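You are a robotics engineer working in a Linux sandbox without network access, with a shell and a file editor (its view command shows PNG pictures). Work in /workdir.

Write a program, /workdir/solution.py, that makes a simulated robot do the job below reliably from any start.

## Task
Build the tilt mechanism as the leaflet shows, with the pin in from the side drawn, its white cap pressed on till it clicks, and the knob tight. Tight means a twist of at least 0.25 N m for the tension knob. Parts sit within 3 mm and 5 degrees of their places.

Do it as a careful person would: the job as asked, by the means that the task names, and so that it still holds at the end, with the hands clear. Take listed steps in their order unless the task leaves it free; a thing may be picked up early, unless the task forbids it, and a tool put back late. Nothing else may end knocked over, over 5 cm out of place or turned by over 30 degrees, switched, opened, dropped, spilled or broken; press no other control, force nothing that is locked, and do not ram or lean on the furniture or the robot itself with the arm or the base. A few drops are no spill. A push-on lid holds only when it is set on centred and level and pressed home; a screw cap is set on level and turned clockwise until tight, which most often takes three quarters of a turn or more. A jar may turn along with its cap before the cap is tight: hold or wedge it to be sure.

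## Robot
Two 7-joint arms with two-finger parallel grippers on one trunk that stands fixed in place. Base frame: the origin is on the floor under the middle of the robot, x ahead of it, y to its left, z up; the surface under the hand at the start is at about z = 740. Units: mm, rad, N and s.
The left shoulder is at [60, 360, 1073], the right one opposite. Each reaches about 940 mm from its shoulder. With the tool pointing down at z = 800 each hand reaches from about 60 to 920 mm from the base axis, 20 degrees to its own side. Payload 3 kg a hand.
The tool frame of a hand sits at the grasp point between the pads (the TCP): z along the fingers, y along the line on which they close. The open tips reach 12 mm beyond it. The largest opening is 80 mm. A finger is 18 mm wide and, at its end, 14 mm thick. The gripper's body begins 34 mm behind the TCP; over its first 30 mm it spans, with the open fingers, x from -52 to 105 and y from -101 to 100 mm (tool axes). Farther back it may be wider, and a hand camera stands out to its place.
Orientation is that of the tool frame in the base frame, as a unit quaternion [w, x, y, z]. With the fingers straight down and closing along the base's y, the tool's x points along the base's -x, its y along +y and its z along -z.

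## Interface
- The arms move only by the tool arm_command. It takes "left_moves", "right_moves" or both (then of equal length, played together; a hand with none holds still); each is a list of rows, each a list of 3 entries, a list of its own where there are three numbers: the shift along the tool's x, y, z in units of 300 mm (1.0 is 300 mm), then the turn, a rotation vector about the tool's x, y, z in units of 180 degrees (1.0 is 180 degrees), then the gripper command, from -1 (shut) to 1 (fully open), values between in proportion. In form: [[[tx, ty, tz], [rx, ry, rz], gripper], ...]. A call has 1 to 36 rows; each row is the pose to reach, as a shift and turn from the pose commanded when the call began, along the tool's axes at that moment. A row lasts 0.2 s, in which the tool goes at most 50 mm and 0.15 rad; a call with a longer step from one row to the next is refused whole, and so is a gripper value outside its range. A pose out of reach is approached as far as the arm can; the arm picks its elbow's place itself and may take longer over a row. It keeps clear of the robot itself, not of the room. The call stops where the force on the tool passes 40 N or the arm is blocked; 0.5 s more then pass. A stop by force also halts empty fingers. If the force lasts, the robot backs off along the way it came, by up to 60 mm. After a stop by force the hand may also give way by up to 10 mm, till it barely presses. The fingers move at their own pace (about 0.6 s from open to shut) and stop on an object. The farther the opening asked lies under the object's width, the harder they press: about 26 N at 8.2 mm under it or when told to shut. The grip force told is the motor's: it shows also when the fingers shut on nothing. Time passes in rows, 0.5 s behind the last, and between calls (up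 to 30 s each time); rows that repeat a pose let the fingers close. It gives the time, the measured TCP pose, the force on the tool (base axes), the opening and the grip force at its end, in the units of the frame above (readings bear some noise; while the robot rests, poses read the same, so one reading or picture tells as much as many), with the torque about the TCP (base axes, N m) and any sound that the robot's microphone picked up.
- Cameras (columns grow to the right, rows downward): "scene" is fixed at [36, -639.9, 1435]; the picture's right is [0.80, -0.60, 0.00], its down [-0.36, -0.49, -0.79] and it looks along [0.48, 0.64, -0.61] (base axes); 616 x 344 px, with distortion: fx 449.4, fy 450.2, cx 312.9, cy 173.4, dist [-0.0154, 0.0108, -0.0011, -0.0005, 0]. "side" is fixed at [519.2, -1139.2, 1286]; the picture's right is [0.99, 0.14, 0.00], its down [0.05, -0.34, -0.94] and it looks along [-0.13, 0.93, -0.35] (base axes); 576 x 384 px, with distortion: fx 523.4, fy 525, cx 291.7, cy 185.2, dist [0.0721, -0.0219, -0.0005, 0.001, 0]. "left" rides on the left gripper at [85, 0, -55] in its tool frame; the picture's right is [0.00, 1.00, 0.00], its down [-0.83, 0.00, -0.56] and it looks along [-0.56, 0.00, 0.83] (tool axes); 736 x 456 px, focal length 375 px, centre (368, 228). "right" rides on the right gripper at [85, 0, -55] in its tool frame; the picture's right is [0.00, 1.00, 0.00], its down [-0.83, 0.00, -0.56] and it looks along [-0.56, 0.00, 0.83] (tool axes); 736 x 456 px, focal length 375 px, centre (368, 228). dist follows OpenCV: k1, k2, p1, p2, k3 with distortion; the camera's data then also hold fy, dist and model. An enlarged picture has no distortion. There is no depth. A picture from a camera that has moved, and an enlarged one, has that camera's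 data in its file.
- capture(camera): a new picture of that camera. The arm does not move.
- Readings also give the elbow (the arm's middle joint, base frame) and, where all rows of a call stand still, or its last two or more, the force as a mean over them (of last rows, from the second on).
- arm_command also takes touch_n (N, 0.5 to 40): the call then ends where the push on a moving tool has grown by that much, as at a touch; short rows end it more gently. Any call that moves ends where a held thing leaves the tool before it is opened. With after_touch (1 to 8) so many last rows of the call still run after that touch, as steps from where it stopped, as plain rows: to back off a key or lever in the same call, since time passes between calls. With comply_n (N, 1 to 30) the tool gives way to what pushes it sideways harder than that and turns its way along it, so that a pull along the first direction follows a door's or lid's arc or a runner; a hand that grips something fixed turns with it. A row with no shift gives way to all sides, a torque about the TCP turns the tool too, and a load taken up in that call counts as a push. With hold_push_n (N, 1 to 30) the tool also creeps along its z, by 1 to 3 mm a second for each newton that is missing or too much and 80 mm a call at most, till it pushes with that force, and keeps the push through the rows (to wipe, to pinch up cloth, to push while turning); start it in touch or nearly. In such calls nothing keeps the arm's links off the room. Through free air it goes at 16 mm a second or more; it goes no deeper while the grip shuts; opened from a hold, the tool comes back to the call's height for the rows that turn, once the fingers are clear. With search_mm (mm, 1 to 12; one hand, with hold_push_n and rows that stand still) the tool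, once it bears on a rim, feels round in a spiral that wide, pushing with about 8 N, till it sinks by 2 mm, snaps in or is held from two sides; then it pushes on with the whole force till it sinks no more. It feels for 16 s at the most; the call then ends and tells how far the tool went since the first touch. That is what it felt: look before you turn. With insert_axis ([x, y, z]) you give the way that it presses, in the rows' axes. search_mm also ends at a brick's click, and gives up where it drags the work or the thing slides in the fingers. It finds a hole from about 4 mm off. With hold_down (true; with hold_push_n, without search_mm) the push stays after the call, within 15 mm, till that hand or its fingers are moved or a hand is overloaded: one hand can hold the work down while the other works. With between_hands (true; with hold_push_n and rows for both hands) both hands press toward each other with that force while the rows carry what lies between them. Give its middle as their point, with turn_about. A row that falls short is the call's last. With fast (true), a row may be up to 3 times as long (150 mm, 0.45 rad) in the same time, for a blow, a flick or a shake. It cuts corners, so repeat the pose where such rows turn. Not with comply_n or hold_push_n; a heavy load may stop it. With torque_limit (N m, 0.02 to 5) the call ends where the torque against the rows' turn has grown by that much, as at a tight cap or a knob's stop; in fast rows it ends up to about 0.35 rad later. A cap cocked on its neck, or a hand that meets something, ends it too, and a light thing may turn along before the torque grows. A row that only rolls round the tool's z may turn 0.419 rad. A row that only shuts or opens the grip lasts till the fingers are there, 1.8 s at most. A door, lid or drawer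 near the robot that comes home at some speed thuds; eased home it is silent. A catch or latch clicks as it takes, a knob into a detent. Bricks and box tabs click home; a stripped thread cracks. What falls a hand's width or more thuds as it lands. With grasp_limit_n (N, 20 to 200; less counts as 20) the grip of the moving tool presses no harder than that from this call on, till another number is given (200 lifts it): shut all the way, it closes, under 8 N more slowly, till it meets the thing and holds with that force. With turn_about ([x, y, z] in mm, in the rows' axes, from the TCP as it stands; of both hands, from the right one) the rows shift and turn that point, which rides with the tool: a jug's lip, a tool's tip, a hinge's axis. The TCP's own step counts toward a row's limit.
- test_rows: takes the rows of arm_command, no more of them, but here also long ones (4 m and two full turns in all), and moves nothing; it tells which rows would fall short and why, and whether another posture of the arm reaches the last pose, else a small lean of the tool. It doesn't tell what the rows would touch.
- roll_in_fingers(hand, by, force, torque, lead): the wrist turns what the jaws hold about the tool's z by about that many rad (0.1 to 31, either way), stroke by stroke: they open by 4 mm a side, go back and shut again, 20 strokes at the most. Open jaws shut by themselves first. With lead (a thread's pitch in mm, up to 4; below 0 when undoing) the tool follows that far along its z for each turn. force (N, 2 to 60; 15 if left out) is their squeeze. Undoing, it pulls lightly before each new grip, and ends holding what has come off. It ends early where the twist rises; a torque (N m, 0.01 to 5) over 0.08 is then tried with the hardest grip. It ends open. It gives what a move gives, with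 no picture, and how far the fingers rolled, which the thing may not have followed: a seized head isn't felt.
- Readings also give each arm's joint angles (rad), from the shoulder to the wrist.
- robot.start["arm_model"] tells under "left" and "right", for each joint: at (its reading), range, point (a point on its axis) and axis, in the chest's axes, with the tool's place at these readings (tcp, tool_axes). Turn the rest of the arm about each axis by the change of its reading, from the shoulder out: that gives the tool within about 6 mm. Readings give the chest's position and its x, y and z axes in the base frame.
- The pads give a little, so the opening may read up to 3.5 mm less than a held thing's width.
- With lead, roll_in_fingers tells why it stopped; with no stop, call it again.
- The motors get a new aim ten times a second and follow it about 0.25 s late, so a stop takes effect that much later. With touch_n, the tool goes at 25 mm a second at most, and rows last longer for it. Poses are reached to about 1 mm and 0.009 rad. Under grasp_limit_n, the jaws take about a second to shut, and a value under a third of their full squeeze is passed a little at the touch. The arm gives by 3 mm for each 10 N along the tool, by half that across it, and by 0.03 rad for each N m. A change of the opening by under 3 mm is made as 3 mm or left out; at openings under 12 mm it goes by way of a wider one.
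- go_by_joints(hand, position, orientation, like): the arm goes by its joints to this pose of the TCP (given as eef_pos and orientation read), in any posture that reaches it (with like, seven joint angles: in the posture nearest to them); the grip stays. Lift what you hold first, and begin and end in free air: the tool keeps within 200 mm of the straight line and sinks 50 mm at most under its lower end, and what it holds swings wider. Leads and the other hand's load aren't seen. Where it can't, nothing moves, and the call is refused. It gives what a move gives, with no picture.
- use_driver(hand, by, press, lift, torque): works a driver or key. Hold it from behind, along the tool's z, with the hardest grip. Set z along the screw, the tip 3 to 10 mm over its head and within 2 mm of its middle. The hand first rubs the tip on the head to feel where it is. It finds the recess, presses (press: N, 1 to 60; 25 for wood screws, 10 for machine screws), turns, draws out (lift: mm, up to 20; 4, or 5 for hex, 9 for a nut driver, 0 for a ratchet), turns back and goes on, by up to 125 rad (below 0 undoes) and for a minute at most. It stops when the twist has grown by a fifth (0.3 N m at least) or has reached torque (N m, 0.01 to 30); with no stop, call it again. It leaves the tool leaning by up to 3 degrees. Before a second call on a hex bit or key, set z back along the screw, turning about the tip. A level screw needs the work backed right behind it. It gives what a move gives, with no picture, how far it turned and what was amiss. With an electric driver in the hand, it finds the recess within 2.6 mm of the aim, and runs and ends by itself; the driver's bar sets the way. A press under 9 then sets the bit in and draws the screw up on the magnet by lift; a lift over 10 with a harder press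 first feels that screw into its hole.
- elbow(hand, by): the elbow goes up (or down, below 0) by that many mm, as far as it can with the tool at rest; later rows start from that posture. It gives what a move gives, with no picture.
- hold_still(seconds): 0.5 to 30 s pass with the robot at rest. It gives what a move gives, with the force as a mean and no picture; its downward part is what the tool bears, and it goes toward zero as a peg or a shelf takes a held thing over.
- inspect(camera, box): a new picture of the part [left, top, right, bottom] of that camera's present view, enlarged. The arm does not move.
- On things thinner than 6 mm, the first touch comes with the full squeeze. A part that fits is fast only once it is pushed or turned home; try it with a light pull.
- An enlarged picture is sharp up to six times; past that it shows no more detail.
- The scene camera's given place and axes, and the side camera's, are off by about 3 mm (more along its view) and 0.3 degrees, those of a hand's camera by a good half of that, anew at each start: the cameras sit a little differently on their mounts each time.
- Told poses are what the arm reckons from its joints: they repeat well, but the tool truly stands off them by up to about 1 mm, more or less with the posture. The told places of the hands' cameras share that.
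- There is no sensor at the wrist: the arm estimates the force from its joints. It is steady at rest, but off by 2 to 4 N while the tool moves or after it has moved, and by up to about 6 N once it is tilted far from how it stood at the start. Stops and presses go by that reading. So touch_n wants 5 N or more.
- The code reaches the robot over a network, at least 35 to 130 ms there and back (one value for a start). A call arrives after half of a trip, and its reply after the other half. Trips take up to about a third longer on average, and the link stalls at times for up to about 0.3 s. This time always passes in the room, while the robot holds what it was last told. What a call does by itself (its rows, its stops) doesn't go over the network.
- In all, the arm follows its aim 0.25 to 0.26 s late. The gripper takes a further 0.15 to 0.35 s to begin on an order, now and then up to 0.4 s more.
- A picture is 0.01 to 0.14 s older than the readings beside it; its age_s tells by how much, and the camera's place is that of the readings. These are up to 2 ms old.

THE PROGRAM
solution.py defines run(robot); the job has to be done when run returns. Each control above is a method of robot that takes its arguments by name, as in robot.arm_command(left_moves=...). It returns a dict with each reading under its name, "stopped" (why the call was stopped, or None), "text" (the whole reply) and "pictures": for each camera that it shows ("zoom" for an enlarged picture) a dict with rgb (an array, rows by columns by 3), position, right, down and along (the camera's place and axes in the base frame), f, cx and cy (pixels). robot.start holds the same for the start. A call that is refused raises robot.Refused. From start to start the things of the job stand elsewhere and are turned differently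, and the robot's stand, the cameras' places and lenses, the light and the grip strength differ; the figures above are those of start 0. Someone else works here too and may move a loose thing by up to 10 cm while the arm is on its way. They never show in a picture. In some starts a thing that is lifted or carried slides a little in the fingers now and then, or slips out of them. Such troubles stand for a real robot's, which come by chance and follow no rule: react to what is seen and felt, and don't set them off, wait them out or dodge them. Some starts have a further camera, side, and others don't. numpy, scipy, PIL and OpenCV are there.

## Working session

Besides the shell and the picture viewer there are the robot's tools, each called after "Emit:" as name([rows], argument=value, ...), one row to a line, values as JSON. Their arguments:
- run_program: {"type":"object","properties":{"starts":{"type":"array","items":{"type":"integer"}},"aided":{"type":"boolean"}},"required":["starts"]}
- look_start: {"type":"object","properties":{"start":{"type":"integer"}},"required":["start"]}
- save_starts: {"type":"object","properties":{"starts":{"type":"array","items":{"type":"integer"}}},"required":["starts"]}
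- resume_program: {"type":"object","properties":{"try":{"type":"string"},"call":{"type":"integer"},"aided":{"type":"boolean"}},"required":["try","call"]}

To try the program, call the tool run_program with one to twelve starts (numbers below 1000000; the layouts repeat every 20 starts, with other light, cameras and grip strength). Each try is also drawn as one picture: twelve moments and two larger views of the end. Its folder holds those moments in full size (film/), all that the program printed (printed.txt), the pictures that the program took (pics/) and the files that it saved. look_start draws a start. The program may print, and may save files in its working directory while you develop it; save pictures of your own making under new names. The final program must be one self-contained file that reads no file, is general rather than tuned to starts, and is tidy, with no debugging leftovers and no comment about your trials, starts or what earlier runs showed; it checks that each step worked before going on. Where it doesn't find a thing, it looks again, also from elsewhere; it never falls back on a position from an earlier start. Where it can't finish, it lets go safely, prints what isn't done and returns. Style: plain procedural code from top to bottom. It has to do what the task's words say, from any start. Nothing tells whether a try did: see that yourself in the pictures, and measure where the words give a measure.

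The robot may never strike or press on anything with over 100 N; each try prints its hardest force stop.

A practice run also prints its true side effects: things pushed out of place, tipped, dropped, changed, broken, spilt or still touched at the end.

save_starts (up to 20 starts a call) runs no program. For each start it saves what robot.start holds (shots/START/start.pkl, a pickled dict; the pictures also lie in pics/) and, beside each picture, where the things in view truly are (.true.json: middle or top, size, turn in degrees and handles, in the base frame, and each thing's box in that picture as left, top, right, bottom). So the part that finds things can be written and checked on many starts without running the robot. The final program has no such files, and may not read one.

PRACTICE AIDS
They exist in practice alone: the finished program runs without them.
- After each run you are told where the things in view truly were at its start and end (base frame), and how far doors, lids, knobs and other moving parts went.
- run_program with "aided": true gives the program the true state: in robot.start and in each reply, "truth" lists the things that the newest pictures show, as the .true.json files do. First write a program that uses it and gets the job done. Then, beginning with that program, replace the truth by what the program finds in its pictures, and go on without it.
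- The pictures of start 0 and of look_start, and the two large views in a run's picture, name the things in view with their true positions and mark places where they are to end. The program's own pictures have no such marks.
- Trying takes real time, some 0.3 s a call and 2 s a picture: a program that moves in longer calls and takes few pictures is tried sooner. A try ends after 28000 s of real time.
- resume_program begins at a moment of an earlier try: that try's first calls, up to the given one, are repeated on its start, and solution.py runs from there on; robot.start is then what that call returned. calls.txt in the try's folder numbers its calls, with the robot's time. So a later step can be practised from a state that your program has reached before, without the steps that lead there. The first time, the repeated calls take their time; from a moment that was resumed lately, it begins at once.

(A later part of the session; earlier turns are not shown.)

```bash
cd /workdir && cat p3_arm.py
```

```text
# ---------------------------------------------------------------- moving and looking

SHOULDER = {"left": np.array([60.0, 360, 1073]), "right": np.array([60.0, -360, 1073])}
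SIDE = {"left": 1, "right": -1}
OTHER = {"left": "right", "right": "left"}
state = SimpleNamespace()


class Setback(Exception):
    """A step did not work and may be tried again."""


def call(control, **arguments):
    try:
        reply = getattr(state.robot, control)(**arguments)
    except state.robot.Refused as why:
        raise Setback(f"{control} was refused: {why}")
    state.reading = {**state.reading, **reply}
    state.clicked |= bool(re.search("heard.*(snap|click)", reply["text"]))
    return reply


def tool(hand):
    w, x, y, z = state.reading[hand + "_orientation"]
    return pose(state.reading[hand + "_eef_pos"], Rotation.from_quat([x, y, z, w]).as_rotvec())


def opening(hand):
    return state.reading[hand + "_opening"]


def wrist_turn(hand, T):
    """The yaw at the middle of the wrist's range for a tool pose, and the pose's yaw from there."""
    x, y, _ = T[:3, 3] - 207 * T[:3, 2] - SHOULDER[hand]
    middle = np.arctan2(y, x) - SIDE[hand] * PI / 4
    return middle, wrap(np.arctan2(-T[0, 1], T[1, 1]) - middle)


def wrist(hand, T):
    """The distance from shoulder to wrist at a tool pose, and the height of the wrist's underside."""
    out = apply(inv(T), SHOULDER[hand]) * (1, 1, 0)
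    out /= length(out)
    middle, axle = apply(T, 88 * out - (0, 0, 207)), T[:3, :3] @ np.cross(out, (0, 0, 1))
    return length(middle - SHOULDER[hand]), middle[2] - 55 - 100 * abs(axle[2])


def posture(hand, goal):
    """The joint angles for a tool pose with the elbow upright, or None where the arm has none."""
    arm = {key: np.array(value, float) for key, value in state.reading["arm_model"][hand].items()}
    middle, turn = wrist_turn(hand, goal)
    q = np.array([-SIDE[hand] * middle - PI / 4, 0.3, 0, 2.0, 0, 0.8, SIDE[hand] * turn - PI / 4])
    for _ in range(12):
        T, axes, points = pose(state.reading["chest position"]), [], []
        for point, axis, angle in zip(arm["point"], arm["axis"], q - arm["at"]):
            axes.append(T[:3, :3] @ axis)
            points.append(apply(T, point))
            T = T @ pose(point, axis * angle) @ pose(-point)
        at, R = apply(T, arm["tcp"]), T[:3, :3] @ arm["tool_axes"].T
        miss = np.r_[goal[:3, 3] - at, 200 * np.cross(R.T, goal[:3, :3].T).sum(0)]
        if length(miss) < 1:
            spare = np.minimum(q - arm["range"][:, 0], arm["range"][:, 1] - q)
            return q if (spare > (0.12, 0.12, 0.12, 0.03, 0.12, 0.12, 0.12)).all() else None
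        slope = np.c_[np.cross(axes, at - np.array(points)), 400 * np.array(axes)] * (np.arange(7) != 2)[:, None]
        q += np.clip(np.linalg.solve(slope @ slope.T + np.eye(7), slope @ miss), -0.5, 0.5)
    return None


def way(hand, start, goal, step=40.0):
    """Poses from start to goal, on a straight line and round the way that the wrist can turn."""
    a, b = (sum(wrist_turn(hand, T)) for T in (start, goal))
    lean = flat(0, 0, 0, -a) @ start
    bend = six(inv(lean) @ flat(0, 0, 0, -b) @ goal)[3:]
    shift = goal[:3, 3] - start[:3, 3]
    count = int(max(length(shift) / step, np.hypot(b - a, length(bend)) / min(0.13, step / 150))) + 1
    poses = []
    for t in np.arange(1, count + 1) / count:
        T = flat(0, 0, 0, a + t * (b - a)) @ lean @ pose(turn=t * bend)
        T[:3, 3] = start[:3, 3] + t * shift
        poses.append(T)
    return poses


def commanded(hand):
    """The pose that rows count from: the last aim, blended with the reading unless the arm fell short."""
    off = 0.4 * six(inv(state.aim[hand]) @ tool(hand))
    return state.aim[hand] @ pose(off[:3], off[3:]) if apart(state.aim[hand], tool(hand)) < 2.5 else tool(hand)


def row(hand, step):
    """The row for a step, which is a pose in the tool's frame."""
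    return [list(six(step)[:3] / 300), list(six(step)[3:] / PI), state.jaws[hand] / 40 - 1]


def follow(ways, **options):
    """Take one hand or both through their lists of poses. Tells why the move was cut short, or None."""
    count = max(map(len, ways.values()))
    for first in range(0, count, 14):
        rows = {}
        for hand, poses in ways.items():
            start, poses = commanded(hand), (poses + poses[-1:] * count)[first:min(first + 14, count)]
            if apart(start, poses[0]) > 65:
                return "out of reach"
            rows[hand + "_moves"], state.aim[hand] = [row(hand, inv(start) @ T) for T in poses], poses[-1]
        stopped = call("arm_command", **rows, **options)["stopped"]
        for hand in ways:
            check_hold(hand)
        if stopped:
            return stopped
    return None


def move(goals, step=40.0, **options):
    """Move one hand or both straight to their goals. Tells why the move was cut short, or None."""
    return follow({hand: way(hand, commanded(hand), goal, step) for hand, goal in goals.items()}, **options)


def go(hand, goal, within=3.0, step=40.0, **options):
    """Move through free air, and correct until the tool is within so many mm of the goal."""
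    for _ in range(4):
        stopped = move({hand: goal}, step, **options)
        if stopped:
            raise Setback(f"the {hand} hand was stopped: {stopped}")
        if apart(tool(hand), goal) < within:
            return
    if apart(tool(hand), goal) > within + 3:
        raise Setback(f"the {hand} hand falls short")


def creep(hand, goal, within=3.0):
    """Go slowly, stopping at a touch."""
    go(hand, goal, within, 20, touch_n=12)


def set_jaws(hand, width, force=200):
    state.jaws[hand] = float(np.clip(width, 0, 80))
    call("arm_command", grasp_limit_n=force, **{hand + "_moves": [row(hand, np.eye(4))] * 2})


def check_hold(hand):
    """Notice that a part has left the fingers."""
    if hand in state.held and opening(hand) < PARTS[state.held[hand].name].width - 8:
        held = state.held.pop(hand)
        state.slipped[held.name] = hand, tool(hand) @ held.pose
        raise Setback(f"the {held.name} has slipped out of the fingers")


def fingers(width):
    """Both fingers, in the tool's frame."""
    return [dict(body, at=T @ body["at"], back=body["back"] @ inv(T))
            for T in (flat(0, width / 2, 0), flat(0, -width / 2, 0, PI)) for body in FINGER]


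def in_hand(hand):
    """The shape and pose of a hand's fingers, and of what they hold."""
    held = [state.held[hand]] if hand in state.held else []
    return [(fingers(opening(hand)), tool(hand))] + [(SHAPES[part.name], tool(hand) @ part.pose) for part in held]


def calibrate(hand):
    """Find where a hand's camera truly sits, from where it shows the hand's own fingers."""
    view = make_view(call("capture", camera=hand)["pictures"][hand])
    T, share, _ = fit([view], fingers(opening(hand)), tool(hand), [2.5, 1.5, 2.5, 0.002, 0.001, 0.002], reach=6)
    if share > state.cameras[hand].share:
        state.cameras[hand] = SimpleNamespace(
            share=share, mount=inv(tool(hand)) @ view["T"], shift=-six(inv(tool(hand)) @ T)[:3], f=view["f"],
            centre=view["centre"], size=view["size"])


def camera_view(hand):
    """The geometry of the view that a hand's camera has now."""
    return dict(vars(state.cameras[hand]), back=inv(tool(hand) @ state.cameras[hand].mount))


def look(hand, points=None):
    """A view from a hand's camera: the whole of it, or enlarged to the part that shows the points."""
    camera = state.cameras[hand]
    if points is None:
        picture = call("capture", camera=hand)["pictures"][hand]
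    else:
        uv = np.clip(project(camera_view(hand), points), 0, camera.size)
        size = camera.size * np.clip((np.ptp(uv, axis=0) / camera.size).max(), 1 / 6, 1)
        low = np.clip((uv.min(0) + uv.max(0) - size) / 2, 0, camera.size - size)
        picture = call("inspect", camera=hand, box=[int(v) for v in np.r_[low, low + size]])["pictures"]["zoom"]
    view = make_view(picture, tool(hand)[:3, :3] @ camera.shift)
    view["hand"] = in_hand(hand)
    return view
```

```bash
cd /workdir && cat p4_find.py
```

```text
# ---------------------------------------------------------------- finding things on the table

CELL, CORNER, CELLS = 3.0, np.array([150.0, -650.0]), (334, 467)     # a grid over the table, x by y
VIEWPOINTS = [(620, 190, 0.4), (450, 190, 0.4), (690, 230, 0.2), (540, 320, 0.4), (380, 290, 0.4), (680, 130, 0.4),
              (530, 130, 0.2)]                                       # x, y to the hand's own side, tilt
LABEL = {colour: number for number, colour in enumerate(COLOURS)}


def sure(name):
    """The share of edges that makes a match; more for the plain cap, once its cradle may be empty."""
    return 0.72 if name == "cap" and name in state.cradles else 0.55


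def colour_map(view, grey):
    """The label of the nearest colour for each pixel, given the table's grey; -1 where the hand hides it."""
    r, g, b = np.moveaxis(np.log((view["soft"] + 4) / (grey + 4)), 2, 0)
    tone = np.stack([r - g, b - g, (r + g + b) / 3], 2)
    labels = np.argmin([length((tone - colour) / (1, 1, 5)) for colour in COLOURS.values()], 0).astype(np.float32)
    labels[silhouette(view, view["hand"], 10)] = -1
    return labels


def footprint(view, colour, heights):
    """Over the grid: 1 where the view shows the colour at all of these heights, -1 where not, 0 where it can't tell."""
    lens, layers = np.r_[np.c_[np.eye(2) * view["f"], view["centre"]], [[0, 0, 1]]], []
    for z in heights:
        cell_to_pixel = lens @ view["back"][:3] @ [[0, CELL, CORNER[0]], [CELL, 0, CORNER[1]], [0, 0, TABLE + z], [0, 0, 1]]
        seen = cv2.warpPerspective(view["labels"], cell_to_pixel, CELLS[::-1], borderValue=-1,
                                   flags=cv2.INTER_NEAREST | cv2.WARP_INVERSE_MAP)
        layers.append(np.where(seen == LABEL[colour], 1, np.where(seen < 0, 0, -1)))
    return np.min(layers, 0).astype(np.float32)


def note_leaflet(view):
    """Place the leaflet: it leans back from the near edge of the cells that most views show white."""
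    state.white += footprint(view, "white", [0])
    cells = cv2.blur(np.float32(state.white > 0), (15, 15)) > 0.4
    columns = np.flatnonzero(cells.any(0))[::4]
    foot = np.c_[CORNER + CELL * np.c_[cells.argmax(0)[columns], columns], np.full(len(columns), TABLE)]
    state.leaflet = (foot[:, None] + np.arange(0, 270, 12)[:, None] * (0.7, 0, 1)).reshape(-1, 3)


def blank_leaflet(view):
    """Take the leaflet with its drawings out of a view's labels."""
    points = state.leaflet[apply(view["back"], state.leaflet)[:, 2] > 60]
    if len(points):
        cv2.fillConvexPoly(view["labels"], cv2.convexHull(project(view, points).astype(np.int32)), -1)


def sightings(view, name):
    """Rough poses, each after its score, at which the view shows the colour and the outline of a thing."""
    sign = LOOKS[name]
    cells = cv2.GaussianBlur(footprint(view, sign.colour, sign.heights), (0, 0), 0.7)
    half = int(length(sign.outline).max() / CELL) + 5
    marked = np.argwhere(cells > 0.5)
    if len(marked) < 10:
        return []
    low, high = np.maximum(marked.min(0) - half, 0), marked.max(0) + half
    yaws, scores, found = np.linspace(0, PI, sign.yaws, endpoint=False), [], []
    for yaw in yaws:
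        corners = (sign.outline @ flat(0, 0, 0, yaw)[:2, :2].T / CELL + half)[:, ::-1]
        body = cv2.fillPoly(np.zeros((2 * half + 1,) * 2, np.float32), [np.round(corners * 16).astype(np.int32)], 1, shift=4)
        core, rim = cv2.erode(body, None), cv2.dilate(body, None, iterations=2) - body
        scores.append(cv2.filter2D(cells[low[0]:high[0], low[1]:high[1]], -1, core / core.sum() - rim / rim.sum(),
                                   borderType=cv2.BORDER_CONSTANT))
    best = np.max(scores, 0)
    while len(found) < 3 and best.max() > sign.least:
        i, j = np.unravel_index(best.argmax(), best.shape)
        T = flat(*(CORNER + CELL * (low + (i, j))), 0, yaws[np.argmax([score[i, j] for score in scores])])
        found.append((best[i, j], at_height(T, ground(T)) @ inv(sign.middle)))
        cv2.circle(best, (int(j), int(i)), half, 0, -1)
    return found


def ground(T):
    """The height of the table, or of the mat where that lies under a pose."""
    return TABLE + MAT * any((np.abs(apply(inv(mat), T[:3, 3])[:2]) < (130, 110)).all() for mat in state.places["mat"])


def resting(name, T):
    """The pose of a part, moved down or up till the part stands on the ground."""
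    return shifted(T, (0, 0, ground(T) - cloud(SHAPES[name], T)[:, 2].min()))


def settled(name, T):
    """A measured pose, made level where it nearly is; a pin or cap gets its z as near to up as it can be."""
    if name in CRADLES:
        T = level(T) @ pose(turn=(0, np.arctan2(-T[2, 0], length(T[:2, 0])), 0))
    return level(T) if T[2, 2] > np.cos(0.04) else T


def middle_of(name, T):
    return apply(T, MIDDLES[name])[:2]


def known_at(at, within):
    """The known places of parts that have their middle near a point."""
    return [T for name in SHAPES for T in state.places[name] if length(middle_of(name, T) - at) < within]


def covered(name, at):
    """Whether a point lies within the outline of a known part or cradle of another kind."""
    things = [(kind, T) for kind in SHAPES if kind not in CRADLES for T in state.places[kind]] + list(state.cradles.items())
    return any(cv2.pointPolygonTest(LOOKS[kind].outline.astype(np.float32),
                                    tuple(apply(inv(level(T) @ LOOKS[kind].middle), (*at, 0))[:2]), False) > 0
               for kind, T in things if kind != name)


def plate():
    return state.places["plate"][0]


def scenery():
    """The name and pose of each part that is known to be on the table or on the plate."""
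    built = [(name, T @ seat) for T in state.places["plate"] for name, seat in state.built]
    return [(name, T) for name in SHAPES for T in state.places[name]] + built


def holder(name):
    """The hand that holds such a part, or None."""
    return next((hand for hand, held in state.held.items() if held.name == name), None)


def loose(name):
    """How many parts of a kind should be lying about."""
    return 1 + (name == "stop") - bool(holder(name)) - [kind for kind, _ in state.built].count(name)


def missing():
    return [name for name in SHAPES if len(state.places[name]) < loose(name)]


def shape_of(hand, name):
    """The shape of a part; a rubber stop goes oval in the grip."""
    if name != "stop" or holder(name) != hand:
        return SHAPES[name]
    turn = pose(turn=six(state.held[hand].pose)[3:])
    oval = inv(turn) @ np.diag([1.005, (opening(hand) + 1) / PARTS[name].width, 1, 1]) @ turn
    return [dict(body, at=oval, back=inv(oval)) for body in SHAPES[name]]


def see(hand, name, guess, shift=1.5, tilt=0.004, spin=0.02, starts=(np.eye(4),), reach=4.0):
    """The pose of a part in a close view, and how well it matches. Each start is a pose from the guess."""
    shape, slack = shape_of(hand, name), [shift, shift, min(shift, 1.5), tilt, tilt, spin]
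    if tilt > 0.04 or guess[2, 2] < np.cos(0.04):
        slack = [shift] * 3 + [max(tilt, 0.05)] * 3
    if name in CRADLES:
        slack[3] = 0
    elif name in ("stop", "cup", "cover"):
        slack[5] = 0
    elif name in ("spring", "knob") and len(starts) > 1:
        slack[5] = yaw_of(LOOKS[name].alike[1]) / 2
    points = np.concatenate([cloud(shape, guess @ start)[::3] for start in starts])
    view = look(hand, np.concatenate([points + side * (reach + 2) for side in np.r_[np.eye(3), -np.eye(3)]]))
    view["hand"] = view["hand"][:1 if holder(name) == hand else 2]
    others = [(SHAPES[kind], T) for kind, T in scenery() if kind != name] + in_hand(OTHER[hand])
    others = [(thing, T) for thing, T in others if length((T - guess)[:3, 3]) < 150]
    matches = [fit([view], shape, guess @ start, slack, others, reach) for start in starts]
    return max(matches, key=lambda match: match[1] ** 3 * match[2])[:2]


def in_sight(view, point):
    """The pixel (row, column) at which a view shows a point, or None."""
    pixel = np.round(project(view, point)).astype(int)
    return tuple(pixel[::-1]) if ((pixel >= 0) & (pixel < view["size"])).all() else None


def is_match(view, name, T, share):
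    """Whether a fit shows the part, and not merely an empty cradle."""
    pixel = in_sight(view, apply(T, HUBS[name]))
    return share > sure(name) and not (name in CRADLES and pixel and view["labels"][pixel] == LABEL["wood"])


def patches(view, name):
    """Points on the table behind those patches of a part's colour that nothing known accounts for, the largest first."""
    if name in CRADLES:
        pale = view["soft"].min(2)
        mask = (pale > 1.12 * cv2.medianBlur(pale.astype(np.uint8), 41)) & (view["labels"] != LABEL["green"])
        known = [(SHAPES[kind][kind == "plate":], T) for kind, T in scenery()]
    else:
        mask = view["labels"] == LABEL[LOOKS[name].colour]
        known = [(SHAPES[kind], T) for kind, T in scenery() if LOOKS[kind].colour == LOOKS[name].colour]
    mask = np.uint8(mask & (view["labels"] >= 0) & ~silhouette(view, known, 4))
    mask = cv2.morphologyEx(cv2.morphologyEx(mask, cv2.MORPH_OPEN, None), cv2.MORPH_CLOSE, None, iterations=2)
    _, _, stats, pixels = cv2.connectedComponentsWithStats(mask)
    rays = np.insert((pixels - view["centre"]) / view["f"], 2, 1, axis=1) @ view["T"][:3, :3].T
    depths = (TABLE - view["T"][2, 3]) / rays[:, 2]
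    areas = stats[:, cv2.CC_STAT_AREA] * (depths / view["f"]) ** 2 / np.sort(np.ptp(BOUNDS[name], axis=1))[1:].prod()
    points = view["T"][:3, 3] + depths[:, None] * rays
    off = points[:, :2] - state.places["mat"][0][:2, 3]
    likely = (depths > 0) & (areas > 0.12) & (areas < 3) & (off[:, 0] > -250) & (length(off) < 550)
    return points[likely][np.argsort(-areas[likely])][:3]


def tumbles(name, point, ray):
    """Poses in which a part may have come to lie, on the ground or on other things, along a ray that rises from a point."""
    near = [(SHAPES[kind], inv(T)) for kind, T in scenery() if length(T[:3, 3] - point) < 150]
    for pitch in PITCHES[name]:
        for yaw in np.arange(24) * PI / 12:
            spin = flat(0, 0, 0, 4.6 * yaw * (name in ("spring", "knob")))
            T = flat(*point, yaw) @ pose(turn=(0, pitch, 0)) @ spin @ pose(-MIDDLES[name])
            outline = cloud(SHAPES[name], T)[::4]
            for up in np.arange(ground(T) - outline[:, 2].min(), 130, 4):
                if not any(inside(shape, apply(back, outline + up * ray)).mean() > 0.1 for shape, back in near):
                    break
            yield shifted(T, up * ray)


def covering(view, name, point, ray):
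    """Poses along a ray that rises from a point, turned any way, whose silhouettes best cover the part's colour."""
    weights = np.where(view["labels"] == LABEL[LOOKS[name].colour], 1.0, -1.0 * (view["labels"] >= 0))[::3, ::3]
    bodies = [cloud([body], pose(-MIDDLES[name])) for body in SHAPES[name]]
    random = np.random.default_rng(0)

    def scored(T):
        mask = np.zeros(weights.shape, np.uint8)
        for points in bodies:
            cv2.fillConvexPoly(mask, cv2.convexHull(np.int32(project(view, apply(T, points)) * 16 / 3)), 1, shift=4)
        return weights[mask > 0].sum(), T
    best = [scored(pose(point + random.uniform(15, 110) * ray, turn)) for turn in Rotation.random(3000, 0).as_rotvec()]
    for count, tries, spread in ((500, 8, 10), (150, 25, 6), (50, 60, 3), (24, 80, 1.5)):
        best = sorted(best, key=lambda entry: -entry[0])[:count]
        for k in list(range(count)) * tries:
            step = random.normal(size=7) * spread
            other = scored(shifted(best[k][1], step[:3] + 2 * step[3] * ray) @ pose(turn=step[4:] / 60))
            best[k] = max(best[k], other, key=lambda entry: entry[0])
    return [T @ pose(-MIDDLES[name]) for _, T in best]


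def notice_fallen(hand, view, name):
    """Look for a missing part in any pose."""
    for point in patches(view, name):
        ray = (view["T"][:3, 3] - point) / (view["T"][2, 3] - point[2])
        rough = covering(view, name, point, ray) if name == "housing" else tumbles(name, point, ray)
        starts = [shifted(T, -point) for T in rough]
        T, share = see(hand, name, pose(point), 15, 0.2, starts=starts, reach=8)
        sunk = (resting(name, T) - T)[2, 3]
        if share > sure(name) - 0.15 and sunk < 15:
            T, share = see(hand, name, shifted(T, sunk * ray * (sunk > -10)), 2, 0.1, starts=LOOKS[name].alike)
            if is_match(view, name, T, share - 0.05) and not known_at(middle_of(name, T), 8):
                return state.places[name].append(settled(name, T))


def notice(hand, early=False):
    """Enter in state.places what a whole view shows of loose parts where they were not known to be.
    Early views also place the leaflet; later ones also serve to look for parts that have fallen."""
    view = look(hand)
    view["labels"] = colour_map(view, state.grey.setdefault(hand, np.median(view["soft"].reshape(-1, 3), 0)))
    if early:
        note_leaflet(view)
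    blank_leaflet(view)
    for score, T in sightings(view, "mat"):
        if score > state.mat_score:
            state.mat_score, state.places["mat"] = score, [T]
    seen = [(score, name, guess) for name in SHAPES if loose(name) for score, guess in sightings(view, name)]
    confirmed = [T for _, name, guess in seen for T in known_at(middle_of(name, guess), 12)]
    for _, name, guess in sorted(seen, key=lambda s: -s[0] - length(LOOKS[s[1]].outline).max() / 20):
        if known_at(middle_of(name, guess), 12) or covered(name, middle_of(name, guess)):
            continue
        T, share = see(hand, name, guess, 3, spin=0.08, starts=LOOKS[name].alike + UPSIDE_DOWN.get(name, []), reach=6)
        if not is_match(view, name, T, share) or known_at(middle_of(name, T), 12):
            continue
        known, T = state.places[name], settled(name, T)
        stale = [k for k, old in enumerate(known) if not any(old is sure for sure in confirmed)]
        if len(known) < loose(name):
            known.append(T)
        elif stale:
            known[min(stale, key=lambda k: length(known[k][:2, 3] - T[:2, 3]))] = T
        confirmed.append(T)
        if name in CRADLES:
            state.cradles[name] = T
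    if not early and state.places["mat"]:
        for name in missing():
            notice_fallen(hand, view, name)


def survey(at_least=0):
    """Look over the table from one viewpoint after another till every loose part is found."""
    for number, (x, y, tilt) in enumerate(VIEWPOINTS):
        if not missing() and state.places["mat"] and number >= at_least:
            return
        move({hand: at_height(tool(hand), max(tool(hand)[2, 3], 1060)) for hand in SIDE})
        move({hand: down((x, SIDE[hand] * y, 1060), 0, tilt) for hand in SIDE})
        for hand in SIDE:
            if state.cameras[hand].share < 0.65 and hand not in state.held:
                calibrate(hand)
            notice(hand, number < at_least)


def locate(name):
    """The known places of a kind of part, looked for afresh if there are none."""
    if not state.places[name]:
        survey()
    if not state.places[name] or not state.places["mat"]:
        raise Setback(f"the {name} is nowhere to be seen")
    return state.places[name]


def check_plate(hand):
    """Measure where the plate is; where it has gone from its place, forget that and tell so."""
    T, share = see(hand, "plate", plate(), spin=0.012)
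    if share < sure("plate"):
        T, share = see(hand, "plate", plate(), 5, spin=0.06, reach=12)
    if share < sure("plate"):
        state.places["plate"] = []
        raise Setback("the plate is not where it was")
    state.places["plate"] = [level(T)]


def check_grip(hand):
    """Measure how the held part sits in the fingers. Tells whether it could be made out."""
    held = state.held[hand]
    guess = tool(hand) @ held.pose
    T, share = see(hand, held.name, guess, tilt=0.03)
    if share < sure(held.name) + 0.1 or apart(T, guess) > 4:
        slides = [inv(held.pose) @ pose((x, 0, z), (0, pitch, 0)) @ held.pose
                  for x in (0, -6, 6) for z in (0, 7, 14) for pitch in (0, -0.15, 0.15, -0.3, 0.3)]
        T, share = see(hand, held.name, see(hand, held.name, guess, 4, 0.1, starts=slides, reach=7)[0], tilt=0.03)
    seen = share > sure(held.name) - 0.05
    if seen:
        held.pose = inv(tool(hand)) @ T
    return seen
```

```bash
cd /workdir && sed -n 1,330p p5_job.py
```

```text
# ---------------------------------------------------------------- planning

OVER_ALL = TABLE + MAT + BOLT_TOP + 27      # at this height an empty hand is clear of every part
JAW_ROOM = 14                               # the jaws open this much wider than a part
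DETOUR = 9                                  # the cost of setting a part down on its way
YAWS = np.array([0, 1, -1, 2, -2, 3, -3, 4, -4, 5, -5, 6]) * PI / 6


def obstacles(but=None):
    """Points on all that is known to be on the table, but for the part at one place and its cradle."""
    things = [(CRADLES[name], T) for name, T in state.cradles.items() if but is None or apart(T, but) > 8]
    things += [(SHAPES[name], T) for name, T in scenery() if T is not but]
    return np.concatenate([state.leaflet] + [cloud(shape, T) for shape, T in things])


def clearance(T, boxes, points):
    """The distance, up to 20 mm, from boxes in the frame T to the nearest of the points; below 0 for one within."""
    p = apply(inv(T), points)
    p = p[((p > boxes[:, ::2].min(0) - 20) & (p < boxes[:, 1::2].max(0) + 20)).all(1), None]
    beyond = np.maximum(boxes[:, ::2] - p, p - boxes[:, 1::2])
    return (length(np.maximum(beyond, 0)) + np.minimum(beyond.max(2), 0)).min(initial=20)


def lowest(T):
    """The height of the lowest corner of a hand at tool pose T."""
    return T[2, 3] + (hand_boxes(0, 80).reshape(-1, 3, 2) * T[2, :3, None]).min(2).sum(1).min()


def off_ground(T):
    """The tool pose, raised as far as it takes to keep the hand off the ground."""
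    return shifted(T, (0, 0, max(0, ground(T) + 1.2 - lowest(T))))


def rest_pose(hand):
    return down((540, state.places["mat"][0][1, 3] + SIDE[hand] * 380, 1050))


def easiest(hand, name, poses, points):
    """The cost and the number of the tool pose that the arm reaches best, with the most room round it
    and the fewest failed tries."""
    boxes, costs = hand_boxes(PARTS[name].width, PARTS[name].width + JAW_ROOM), []
    for T in poses:
        gap, (stretch, underside) = clearance(T, boxes, points), wrist(hand, T)
        usable = stretch < 705 and underside > TABLE + 50 and length((T - rest_pose(OTHER[hand]))[:2, 3]) > 230
        tries = sum(apart(T, old) < 20 for old in state.tried)
        costs.append(4 * max(0, 1 - gap / 16) ** 2 + 6 * (gap < 2) + 0.15 * wrist_turn(hand, T)[1] ** 2 + 2 * tries
                     + (stretch / 700) ** 8 + apart(tool(hand), T) / 1000 if usable else np.inf)
    for k in np.argsort(costs):
        if costs[k] < np.inf and all(posture(hand, shifted(poses[k], (0, 0, up))) is not None for up in (0, 110)):
            return costs[k], k
    return np.inf, 0


def cheapest(plans):
    return min(plans, key=lambda plan: plan.cost, default=SimpleNamespace(cost=np.inf))


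def plan_grasp(name, places, target, grips, hands):
    """The best way to take a part from one of the places to the target (None: anywhere)."""
    folds, plans = PARTS[name].folds, []
    for place in places:
        points = obstacles(but=place)
        for hand in hands:
            for rank, grip in enumerate(grips):
                cost, k = easiest(hand, name, [place @ fold @ grip for fold in folds], points)
                if target is None:
                    cost += DETOUR
                elif cost < np.inf:
                    cost += easiest(hand, name, [target @ fold @ grip for fold in folds], points)[0]
                plans.append(SimpleNamespace(cost=cost + 0.4 * rank, hand=hand, place=place, grip=folds[k] @ grip,
                                             ready=target is not None, last_tilt=None))
    return cheapest(plans)


def plan_righting(name, place):
    """The best way to take a part that lies tipped over so that tilting the hand turns it toward upright."""
    axis, points, plans = place[:3, 0 if name in CRADLES else 2], obstacles(but=place), []
    period = PI if name in ("stop", "spring", *CRADLES) else 2 * PI
    for yaw in YAWS if abs(axis[2]) > 0.88 else np.arctan2(axis[1], axis[0]) + np.array([0, PI]):
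        pitch = np.arctan2(axis[:2] @ (np.cos(yaw), np.sin(yaw)), axis[2]) - PI / 2 * (name in CRADLES)
        for tilt in (-0.55, -0.4, -0.2, 0, 0.3, 0.6, 0.9):
            aimed = down(apply(place, HUBS[name]), yaw, tilt)
            grasp, wanted = off_ground(aimed), tilt - pitch + period * np.arange(-1, 3)
            left_over = np.abs(wanted - np.clip(wanted, -0.55, 1.2))
            last = np.clip(wanted[left_over.argmin()], -0.55, 1.2)
            extra = DETOUR + 3 * left_over.min() + 3 * max(0, last - 1) + 0.3 * abs(last) + (apart(grasp, aimed) / 10) ** 4
            plans += [SimpleNamespace(cost=easiest(hand, name, [grasp], points)[0] + extra, hand=hand, place=place,
                                      grip=inv(place) @ grasp, ready=False, last_tilt=last) for hand in SIDE]
    return cheapest(plans)


def plan_pick(name, target, grips, hands):
    """The best way to take a part to the target, or else to take it at all."""
    places, large = locate(name), name in ("plate", "housing")
    upright = [T for T in places if T[2, 2] > (0.8 if large else 0.97)]
    plan = plan_grasp(name, upright, target, grips, hands)
    if plan.cost > DETOUR:
        plan = cheapest([plan, plan_grasp(name, upright, None, PARTS[name].grips, SIDE)]
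                        + [plan_righting(name, T) for T in places if not (large and upright)])
    if plan.cost == np.inf:
        raise Setback(f"neither hand can take the {name}")
    return plan


def free_places(name, lean):
    """Poses on the bare table beside the mat where a part that leans so has room, the nearest to the mat first."""
    mat, near = state.places["mat"][0], cKDTree(obstacles()[:, :2])
    spots = [(x, y) for x in range(-170, 71, 30) for y in range(-420, 421, 30)]
    for spot in sorted(spots, key=lambda spot: length(np.add(spot, (60, 0)))):
        for yaw in YAWS:
            T = resting(name, flat(*(mat[:2, 3] + spot), 0, yaw) @ lean @ pose(-MIDDLES[name]))
            outline = cloud(SHAPES[name], T)[::3]
            off_mat = (np.abs(apply(inv(mat), outline)[:, :2]) > (138, 118)).any(1).all()
            if off_mat and near.query(outline[:, :2])[0].min() > 25:
                yield T


def work_place():
    """Where the plate is to stand: on the mat, bolt end away, with room round it and in both arms' reach."""
    mat, near = state.places["mat"][0], cKDTree(obstacles(but=next(iter(state.places["plate"]), None))[:, :2])
    outline = trace(SHAPES["plate"][0]["section"], 0, 6)[:, :2]
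    sides = np.array([(x, y) for x in (-30, 0, 30) for y in (-90, -60, 60, 90)])

    def cost(at):
        gaps = np.array([near.query(at + points)[0].min() for points in (outline, sides)])
        far = [length(at + (BOLT_X, 0) - shoulder[:2]) - 740 for shoulder in SHOULDER.values()]
        return length(at - mat[:2, 3]) + 3 * max(0, *far) + np.maximum(0, 25 - gaps) ** 2 @ (1, 0.3)
    spots = [mat[:2, 3] + (x, y) for x in range(-66, 31, 6) for y in range(-60, 61, 6)]
    return flat(*min(spots, key=cost), TABLE + MAT)


# ---------------------------------------------------------------- carrying

def rise(hand, z):
    if tool(hand)[2, 3] < z - 3:
        go(hand, at_height(tool(hand), z), 6)


def raise_elbow(hand):
    """Bring an elbow that has drifted sideways back upright, high above the work."""
    if abs(state.reading[hand + "_joint angles"][2]) > 0.6:
        rise(hand, 950)
        q = posture(hand, tool(hand))
        if q is not None:
            with suppress(Setback):
                call("go_by_joints", hand=hand, position=state.reading[hand + "_eef_pos"],
                     orientation=state.reading[hand + "_orientation"], like=q.tolist())
            check_hold(hand)


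def clear_height(hand, T, points):
    """The least height at which the hand passes a pose: over everything if it is empty, else low over what is there."""
    bodies, z = [(np.eye(4), hand_boxes(0, 80))], OVER_ALL
    if hand in state.held:
        held = state.held[hand]
        bodies.append((held.pose, BOUNDS[held.name].reshape(1, 6)))
        z = T[2, 3] + TABLE + 22 - min(lowest(T), cloud(SHAPES[held.name], T @ held.pose)[:, 2].min())
    while z < 1060 and min(clearance(at_height(T, z) @ at, boxes, points) for at, boxes in bodies) < 12:
        z += 6
    return z


def travel(hand, goal):
    """Go across to the goal, or to the least clear height above it, rising where something is in the way."""
    raise_elbow(hand)
    points, poses = obstacles(), [tool(hand)] + way(hand, tool(hand), goal, 22 if hand in state.held else 36)
    z = np.array([clear_height(hand, T, points) for T in poses])
    end = at_height(goal, max(z[-1], goal[2, 3]))
    z[0], z[-1] = max(z[0], tool(hand)[2, 3]), end[2, 3]
    z = np.max([z, np.r_[z[1:], 0], np.r_[0, z[:-1]]], 0)
    z = np.minimum(np.maximum.accumulate(z), np.maximum.accumulate(z[::-1])[::-1])
    z = [np.max(z - 24 * np.abs(np.arange(len(z)) - k)) for k in range(len(z))]
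    rise(hand, z[0])
    stopped = follow({hand: [at_height(T, height) for T, height in zip(poses[1:], z[1:])]})
    if stopped:
        raise Setback(f"the {hand} hand was stopped on its way: {stopped}")
    raise_elbow(hand)
    if apart(tool(hand), end) > 6:
        go(hand, end, 6, 20)


def rest(hand):
    if apart(tool(hand), rest_pose(hand)) > 10:
        travel(hand, rest_pose(hand))


def approach(hand, goal):
    """Travel to the goal with the other hand out of the way."""
    rest(OTHER[hand])
    travel(hand, goal)


def forget(name, place):
    state.places[name] = [old for old in state.places[name] if old is not place]


def hover_over(name, target, grips, hands):
    """Bring a hand over a part, and see that it is there. Tells the plan for taking it."""
    for looks_taken in range(7):
        plan = plan_pick(name, target, grips, hands)
        hand, grasp = plan.hand, plan.place @ plan.grip
        if looks_taken and apart(tool(hand), at_height(grasp, tool(hand)[2, 3])) < 30:
            return plan
        state.jaws[hand] = 80.0
        state.tried.append(grasp)
        approach(hand, grasp)
        state.tried.pop()
        if in_sight(camera_view(hand), apply(plan.place, MIDDLES[name]) - (0, 0, 15)):
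            T, share = see(hand, name, plan.place, 2.5, spin=0.04, starts=LOOKS[name].alike, reach=5)
            forget(name, plan.place)
            state.places[name] += [settled(name, T)] * (share > sure(name))
        notice(hand)
    raise Setback(f"the {name} does not stay in its place")


def pick_up(name, target, grips, hands):
    """Take a part, if possible in a grip in which it can reach the target. Tells the hand."""
    plan, part = hover_over(name, target, grips, hands), PARTS[name]
    hand = plan.hand
    state.tried.append(plan.place @ plan.grip)
    set_jaws(hand, part.width + JAW_ROOM)
    creep(hand, shifted(off_ground(plan.place @ plan.grip), (0, 0, 28)))
    T, share = see(hand, name, plan.place)
    if share < sure(name) - 0.05 or apart(T, plan.place) > 10:
        forget(name, plan.place)
        raise Setback(f"the {name} is not under the hand")
    T = settled(name, T)
    grasp = off_ground(shifted(plan.place @ plan.grip, apply(T, HUBS[name]) - apply(plan.place, HUBS[name]))
                       if abs(T[2, 2]) < 0.97 else T @ plan.grip)
    if name in CRADLES:
        set_jaws(hand, part.width + 4)      # the fingers pass over the lugs of a cradle, not beside them
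    move({hand: grasp}, 10, touch_n=8)
    if apart(tool(hand), grasp) > 4:
        raise Setback(f"the fingers met something beside the {name}")
    set_jaws(hand, part.width + 4)
    set_jaws(hand, 0, 20)
    if not -5 < opening(hand) - part.width < 9:
        set_jaws(hand, part.width + JAW_ROOM)
        raise Setback(f"the fingers missed the {name}")
    if part.force > 20:
        set_jaws(hand, 0, part.force)
    state.tried.pop()
    taken = inv(tool(hand)) @ T
    lean = np.eye(4) if plan.last_tilt is None else pose(turn=six(down((0, 0, 0), 0, plan.last_tilt) @ taken)[3:])
    state.held[hand] = SimpleNamespace(name=name, pose=taken, taken=taken, source=T, ready=plan.ready, lean=lean)
    forget(name, plan.place)
    return hand


def let_go(hand):
    """Open the jaws and go straight up. Tells where the part was left."""
    held = state.held.pop(hand)
    T = tool(hand) @ held.pose
    set_jaws(hand, opening(hand) + JAW_ROOM - 2)
    go(hand, shifted(tool(hand), (0, 0, 55)), 6, 20)
    return T


def set_down(hand, place):
    """Carry the held part to a place, lower it till it or the hand is down, and let it go."""
    held = state.held[hand]
    approach(hand, off_ground(place @ inv(held.pose)))
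    seen = check_grip(hand)
    goal = off_ground(shifted(place, (0, 0, -1.5)) @ inv(held.pose))
    if seen:
        creep(hand, at_height(goal, max(tool(hand)[2, 3], goal[2, 3] + 10)), 6)
    move({hand: goal}, 5, touch_n=8)
    if seen and tool(hand)[2, 3] > goal[2, 3] + 7:
        go(hand, shifted(tool(hand), (0, 0, 60)), 6, 20)
        notice(hand)
        raise Setback(f"something is in the way of the {held.name}")
    state.places[held.name].append(resting(held.name, level(let_go(hand))))


def put_aside(hand, will_do=lambda place: True):
    """Set the held part down on a free place that will do, or else where it came from."""
    held, points = state.held[hand], obstacles()
    places = (T for most in (2, 5) for T in free_places(held.name, held.lean)
              if easiest(hand, held.name, [off_ground(T @ inv(held.pose))], points)[0] < most
              and will_do(resting(held.name, level(T))))
    set_down(hand, next(places, held.source))


def fetch(name, target, grips=None, hands=SIDE):
    """Get a part in hand for the target, if need be by way of a place from which it can be taken so."""
    grips = grips or PARTS[name].grips
    for _ in range(5):
        hand = holder(name) or pick_up(name, target, grips, hands)
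        if state.held[hand].ready:
            return hand
        put_aside(hand, lambda place: plan_grasp(name, [place], target, grips, hands).cost < DETOUR)
    raise Setback(f"the {name} can't be taken so that it reaches its place")


# ---------------------------------------------------------------- the steps of the leaflet

NUDGES = [(0, 0), (0, 0), (1, 0), (-1, 0), (0, 1), (0, -1)]      # mm off the aim, try after try


def place_plate():
    """Stand the plate so that the left hand reaches the pin's side and the right hand the cap's."""
    if not holder("plate") and apart(locate("plate")[0], work_place()) < 12:
        return
    place = work_place()
    hand = fetch("plate", place)
    set_down(hand, place)
    check_plate(hand)
    if apart(plate(), place) > 20:
        raise Setback("the plate does not stand where it should")


def short_of(name, seat, by):
    """The pose of a part that has this far to go to its seat."""
    return plate() @ seat @ pose((-by, 0, 0) if name in CRADLES else (0, 0, by))


def still_to_go(name, seat, T):
    """How far a part at pose T has to go to its seat, and how far it is off the line that leads there."""
    x, y, z = (inv(plate() @ seat) @ T)[:3, 3]
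    return (-x, np.hypot(y, z)) if name in CRADLES else (z, np.hypot(x, y))


def held_short(hand, seat):
    """How far the held part has to go to its seat."""
    return still_to_go(state.held[hand].name, seat, tool(hand) @ state.held[hand].pose)[0]


def tool_short_of(hand, seat, by):
```

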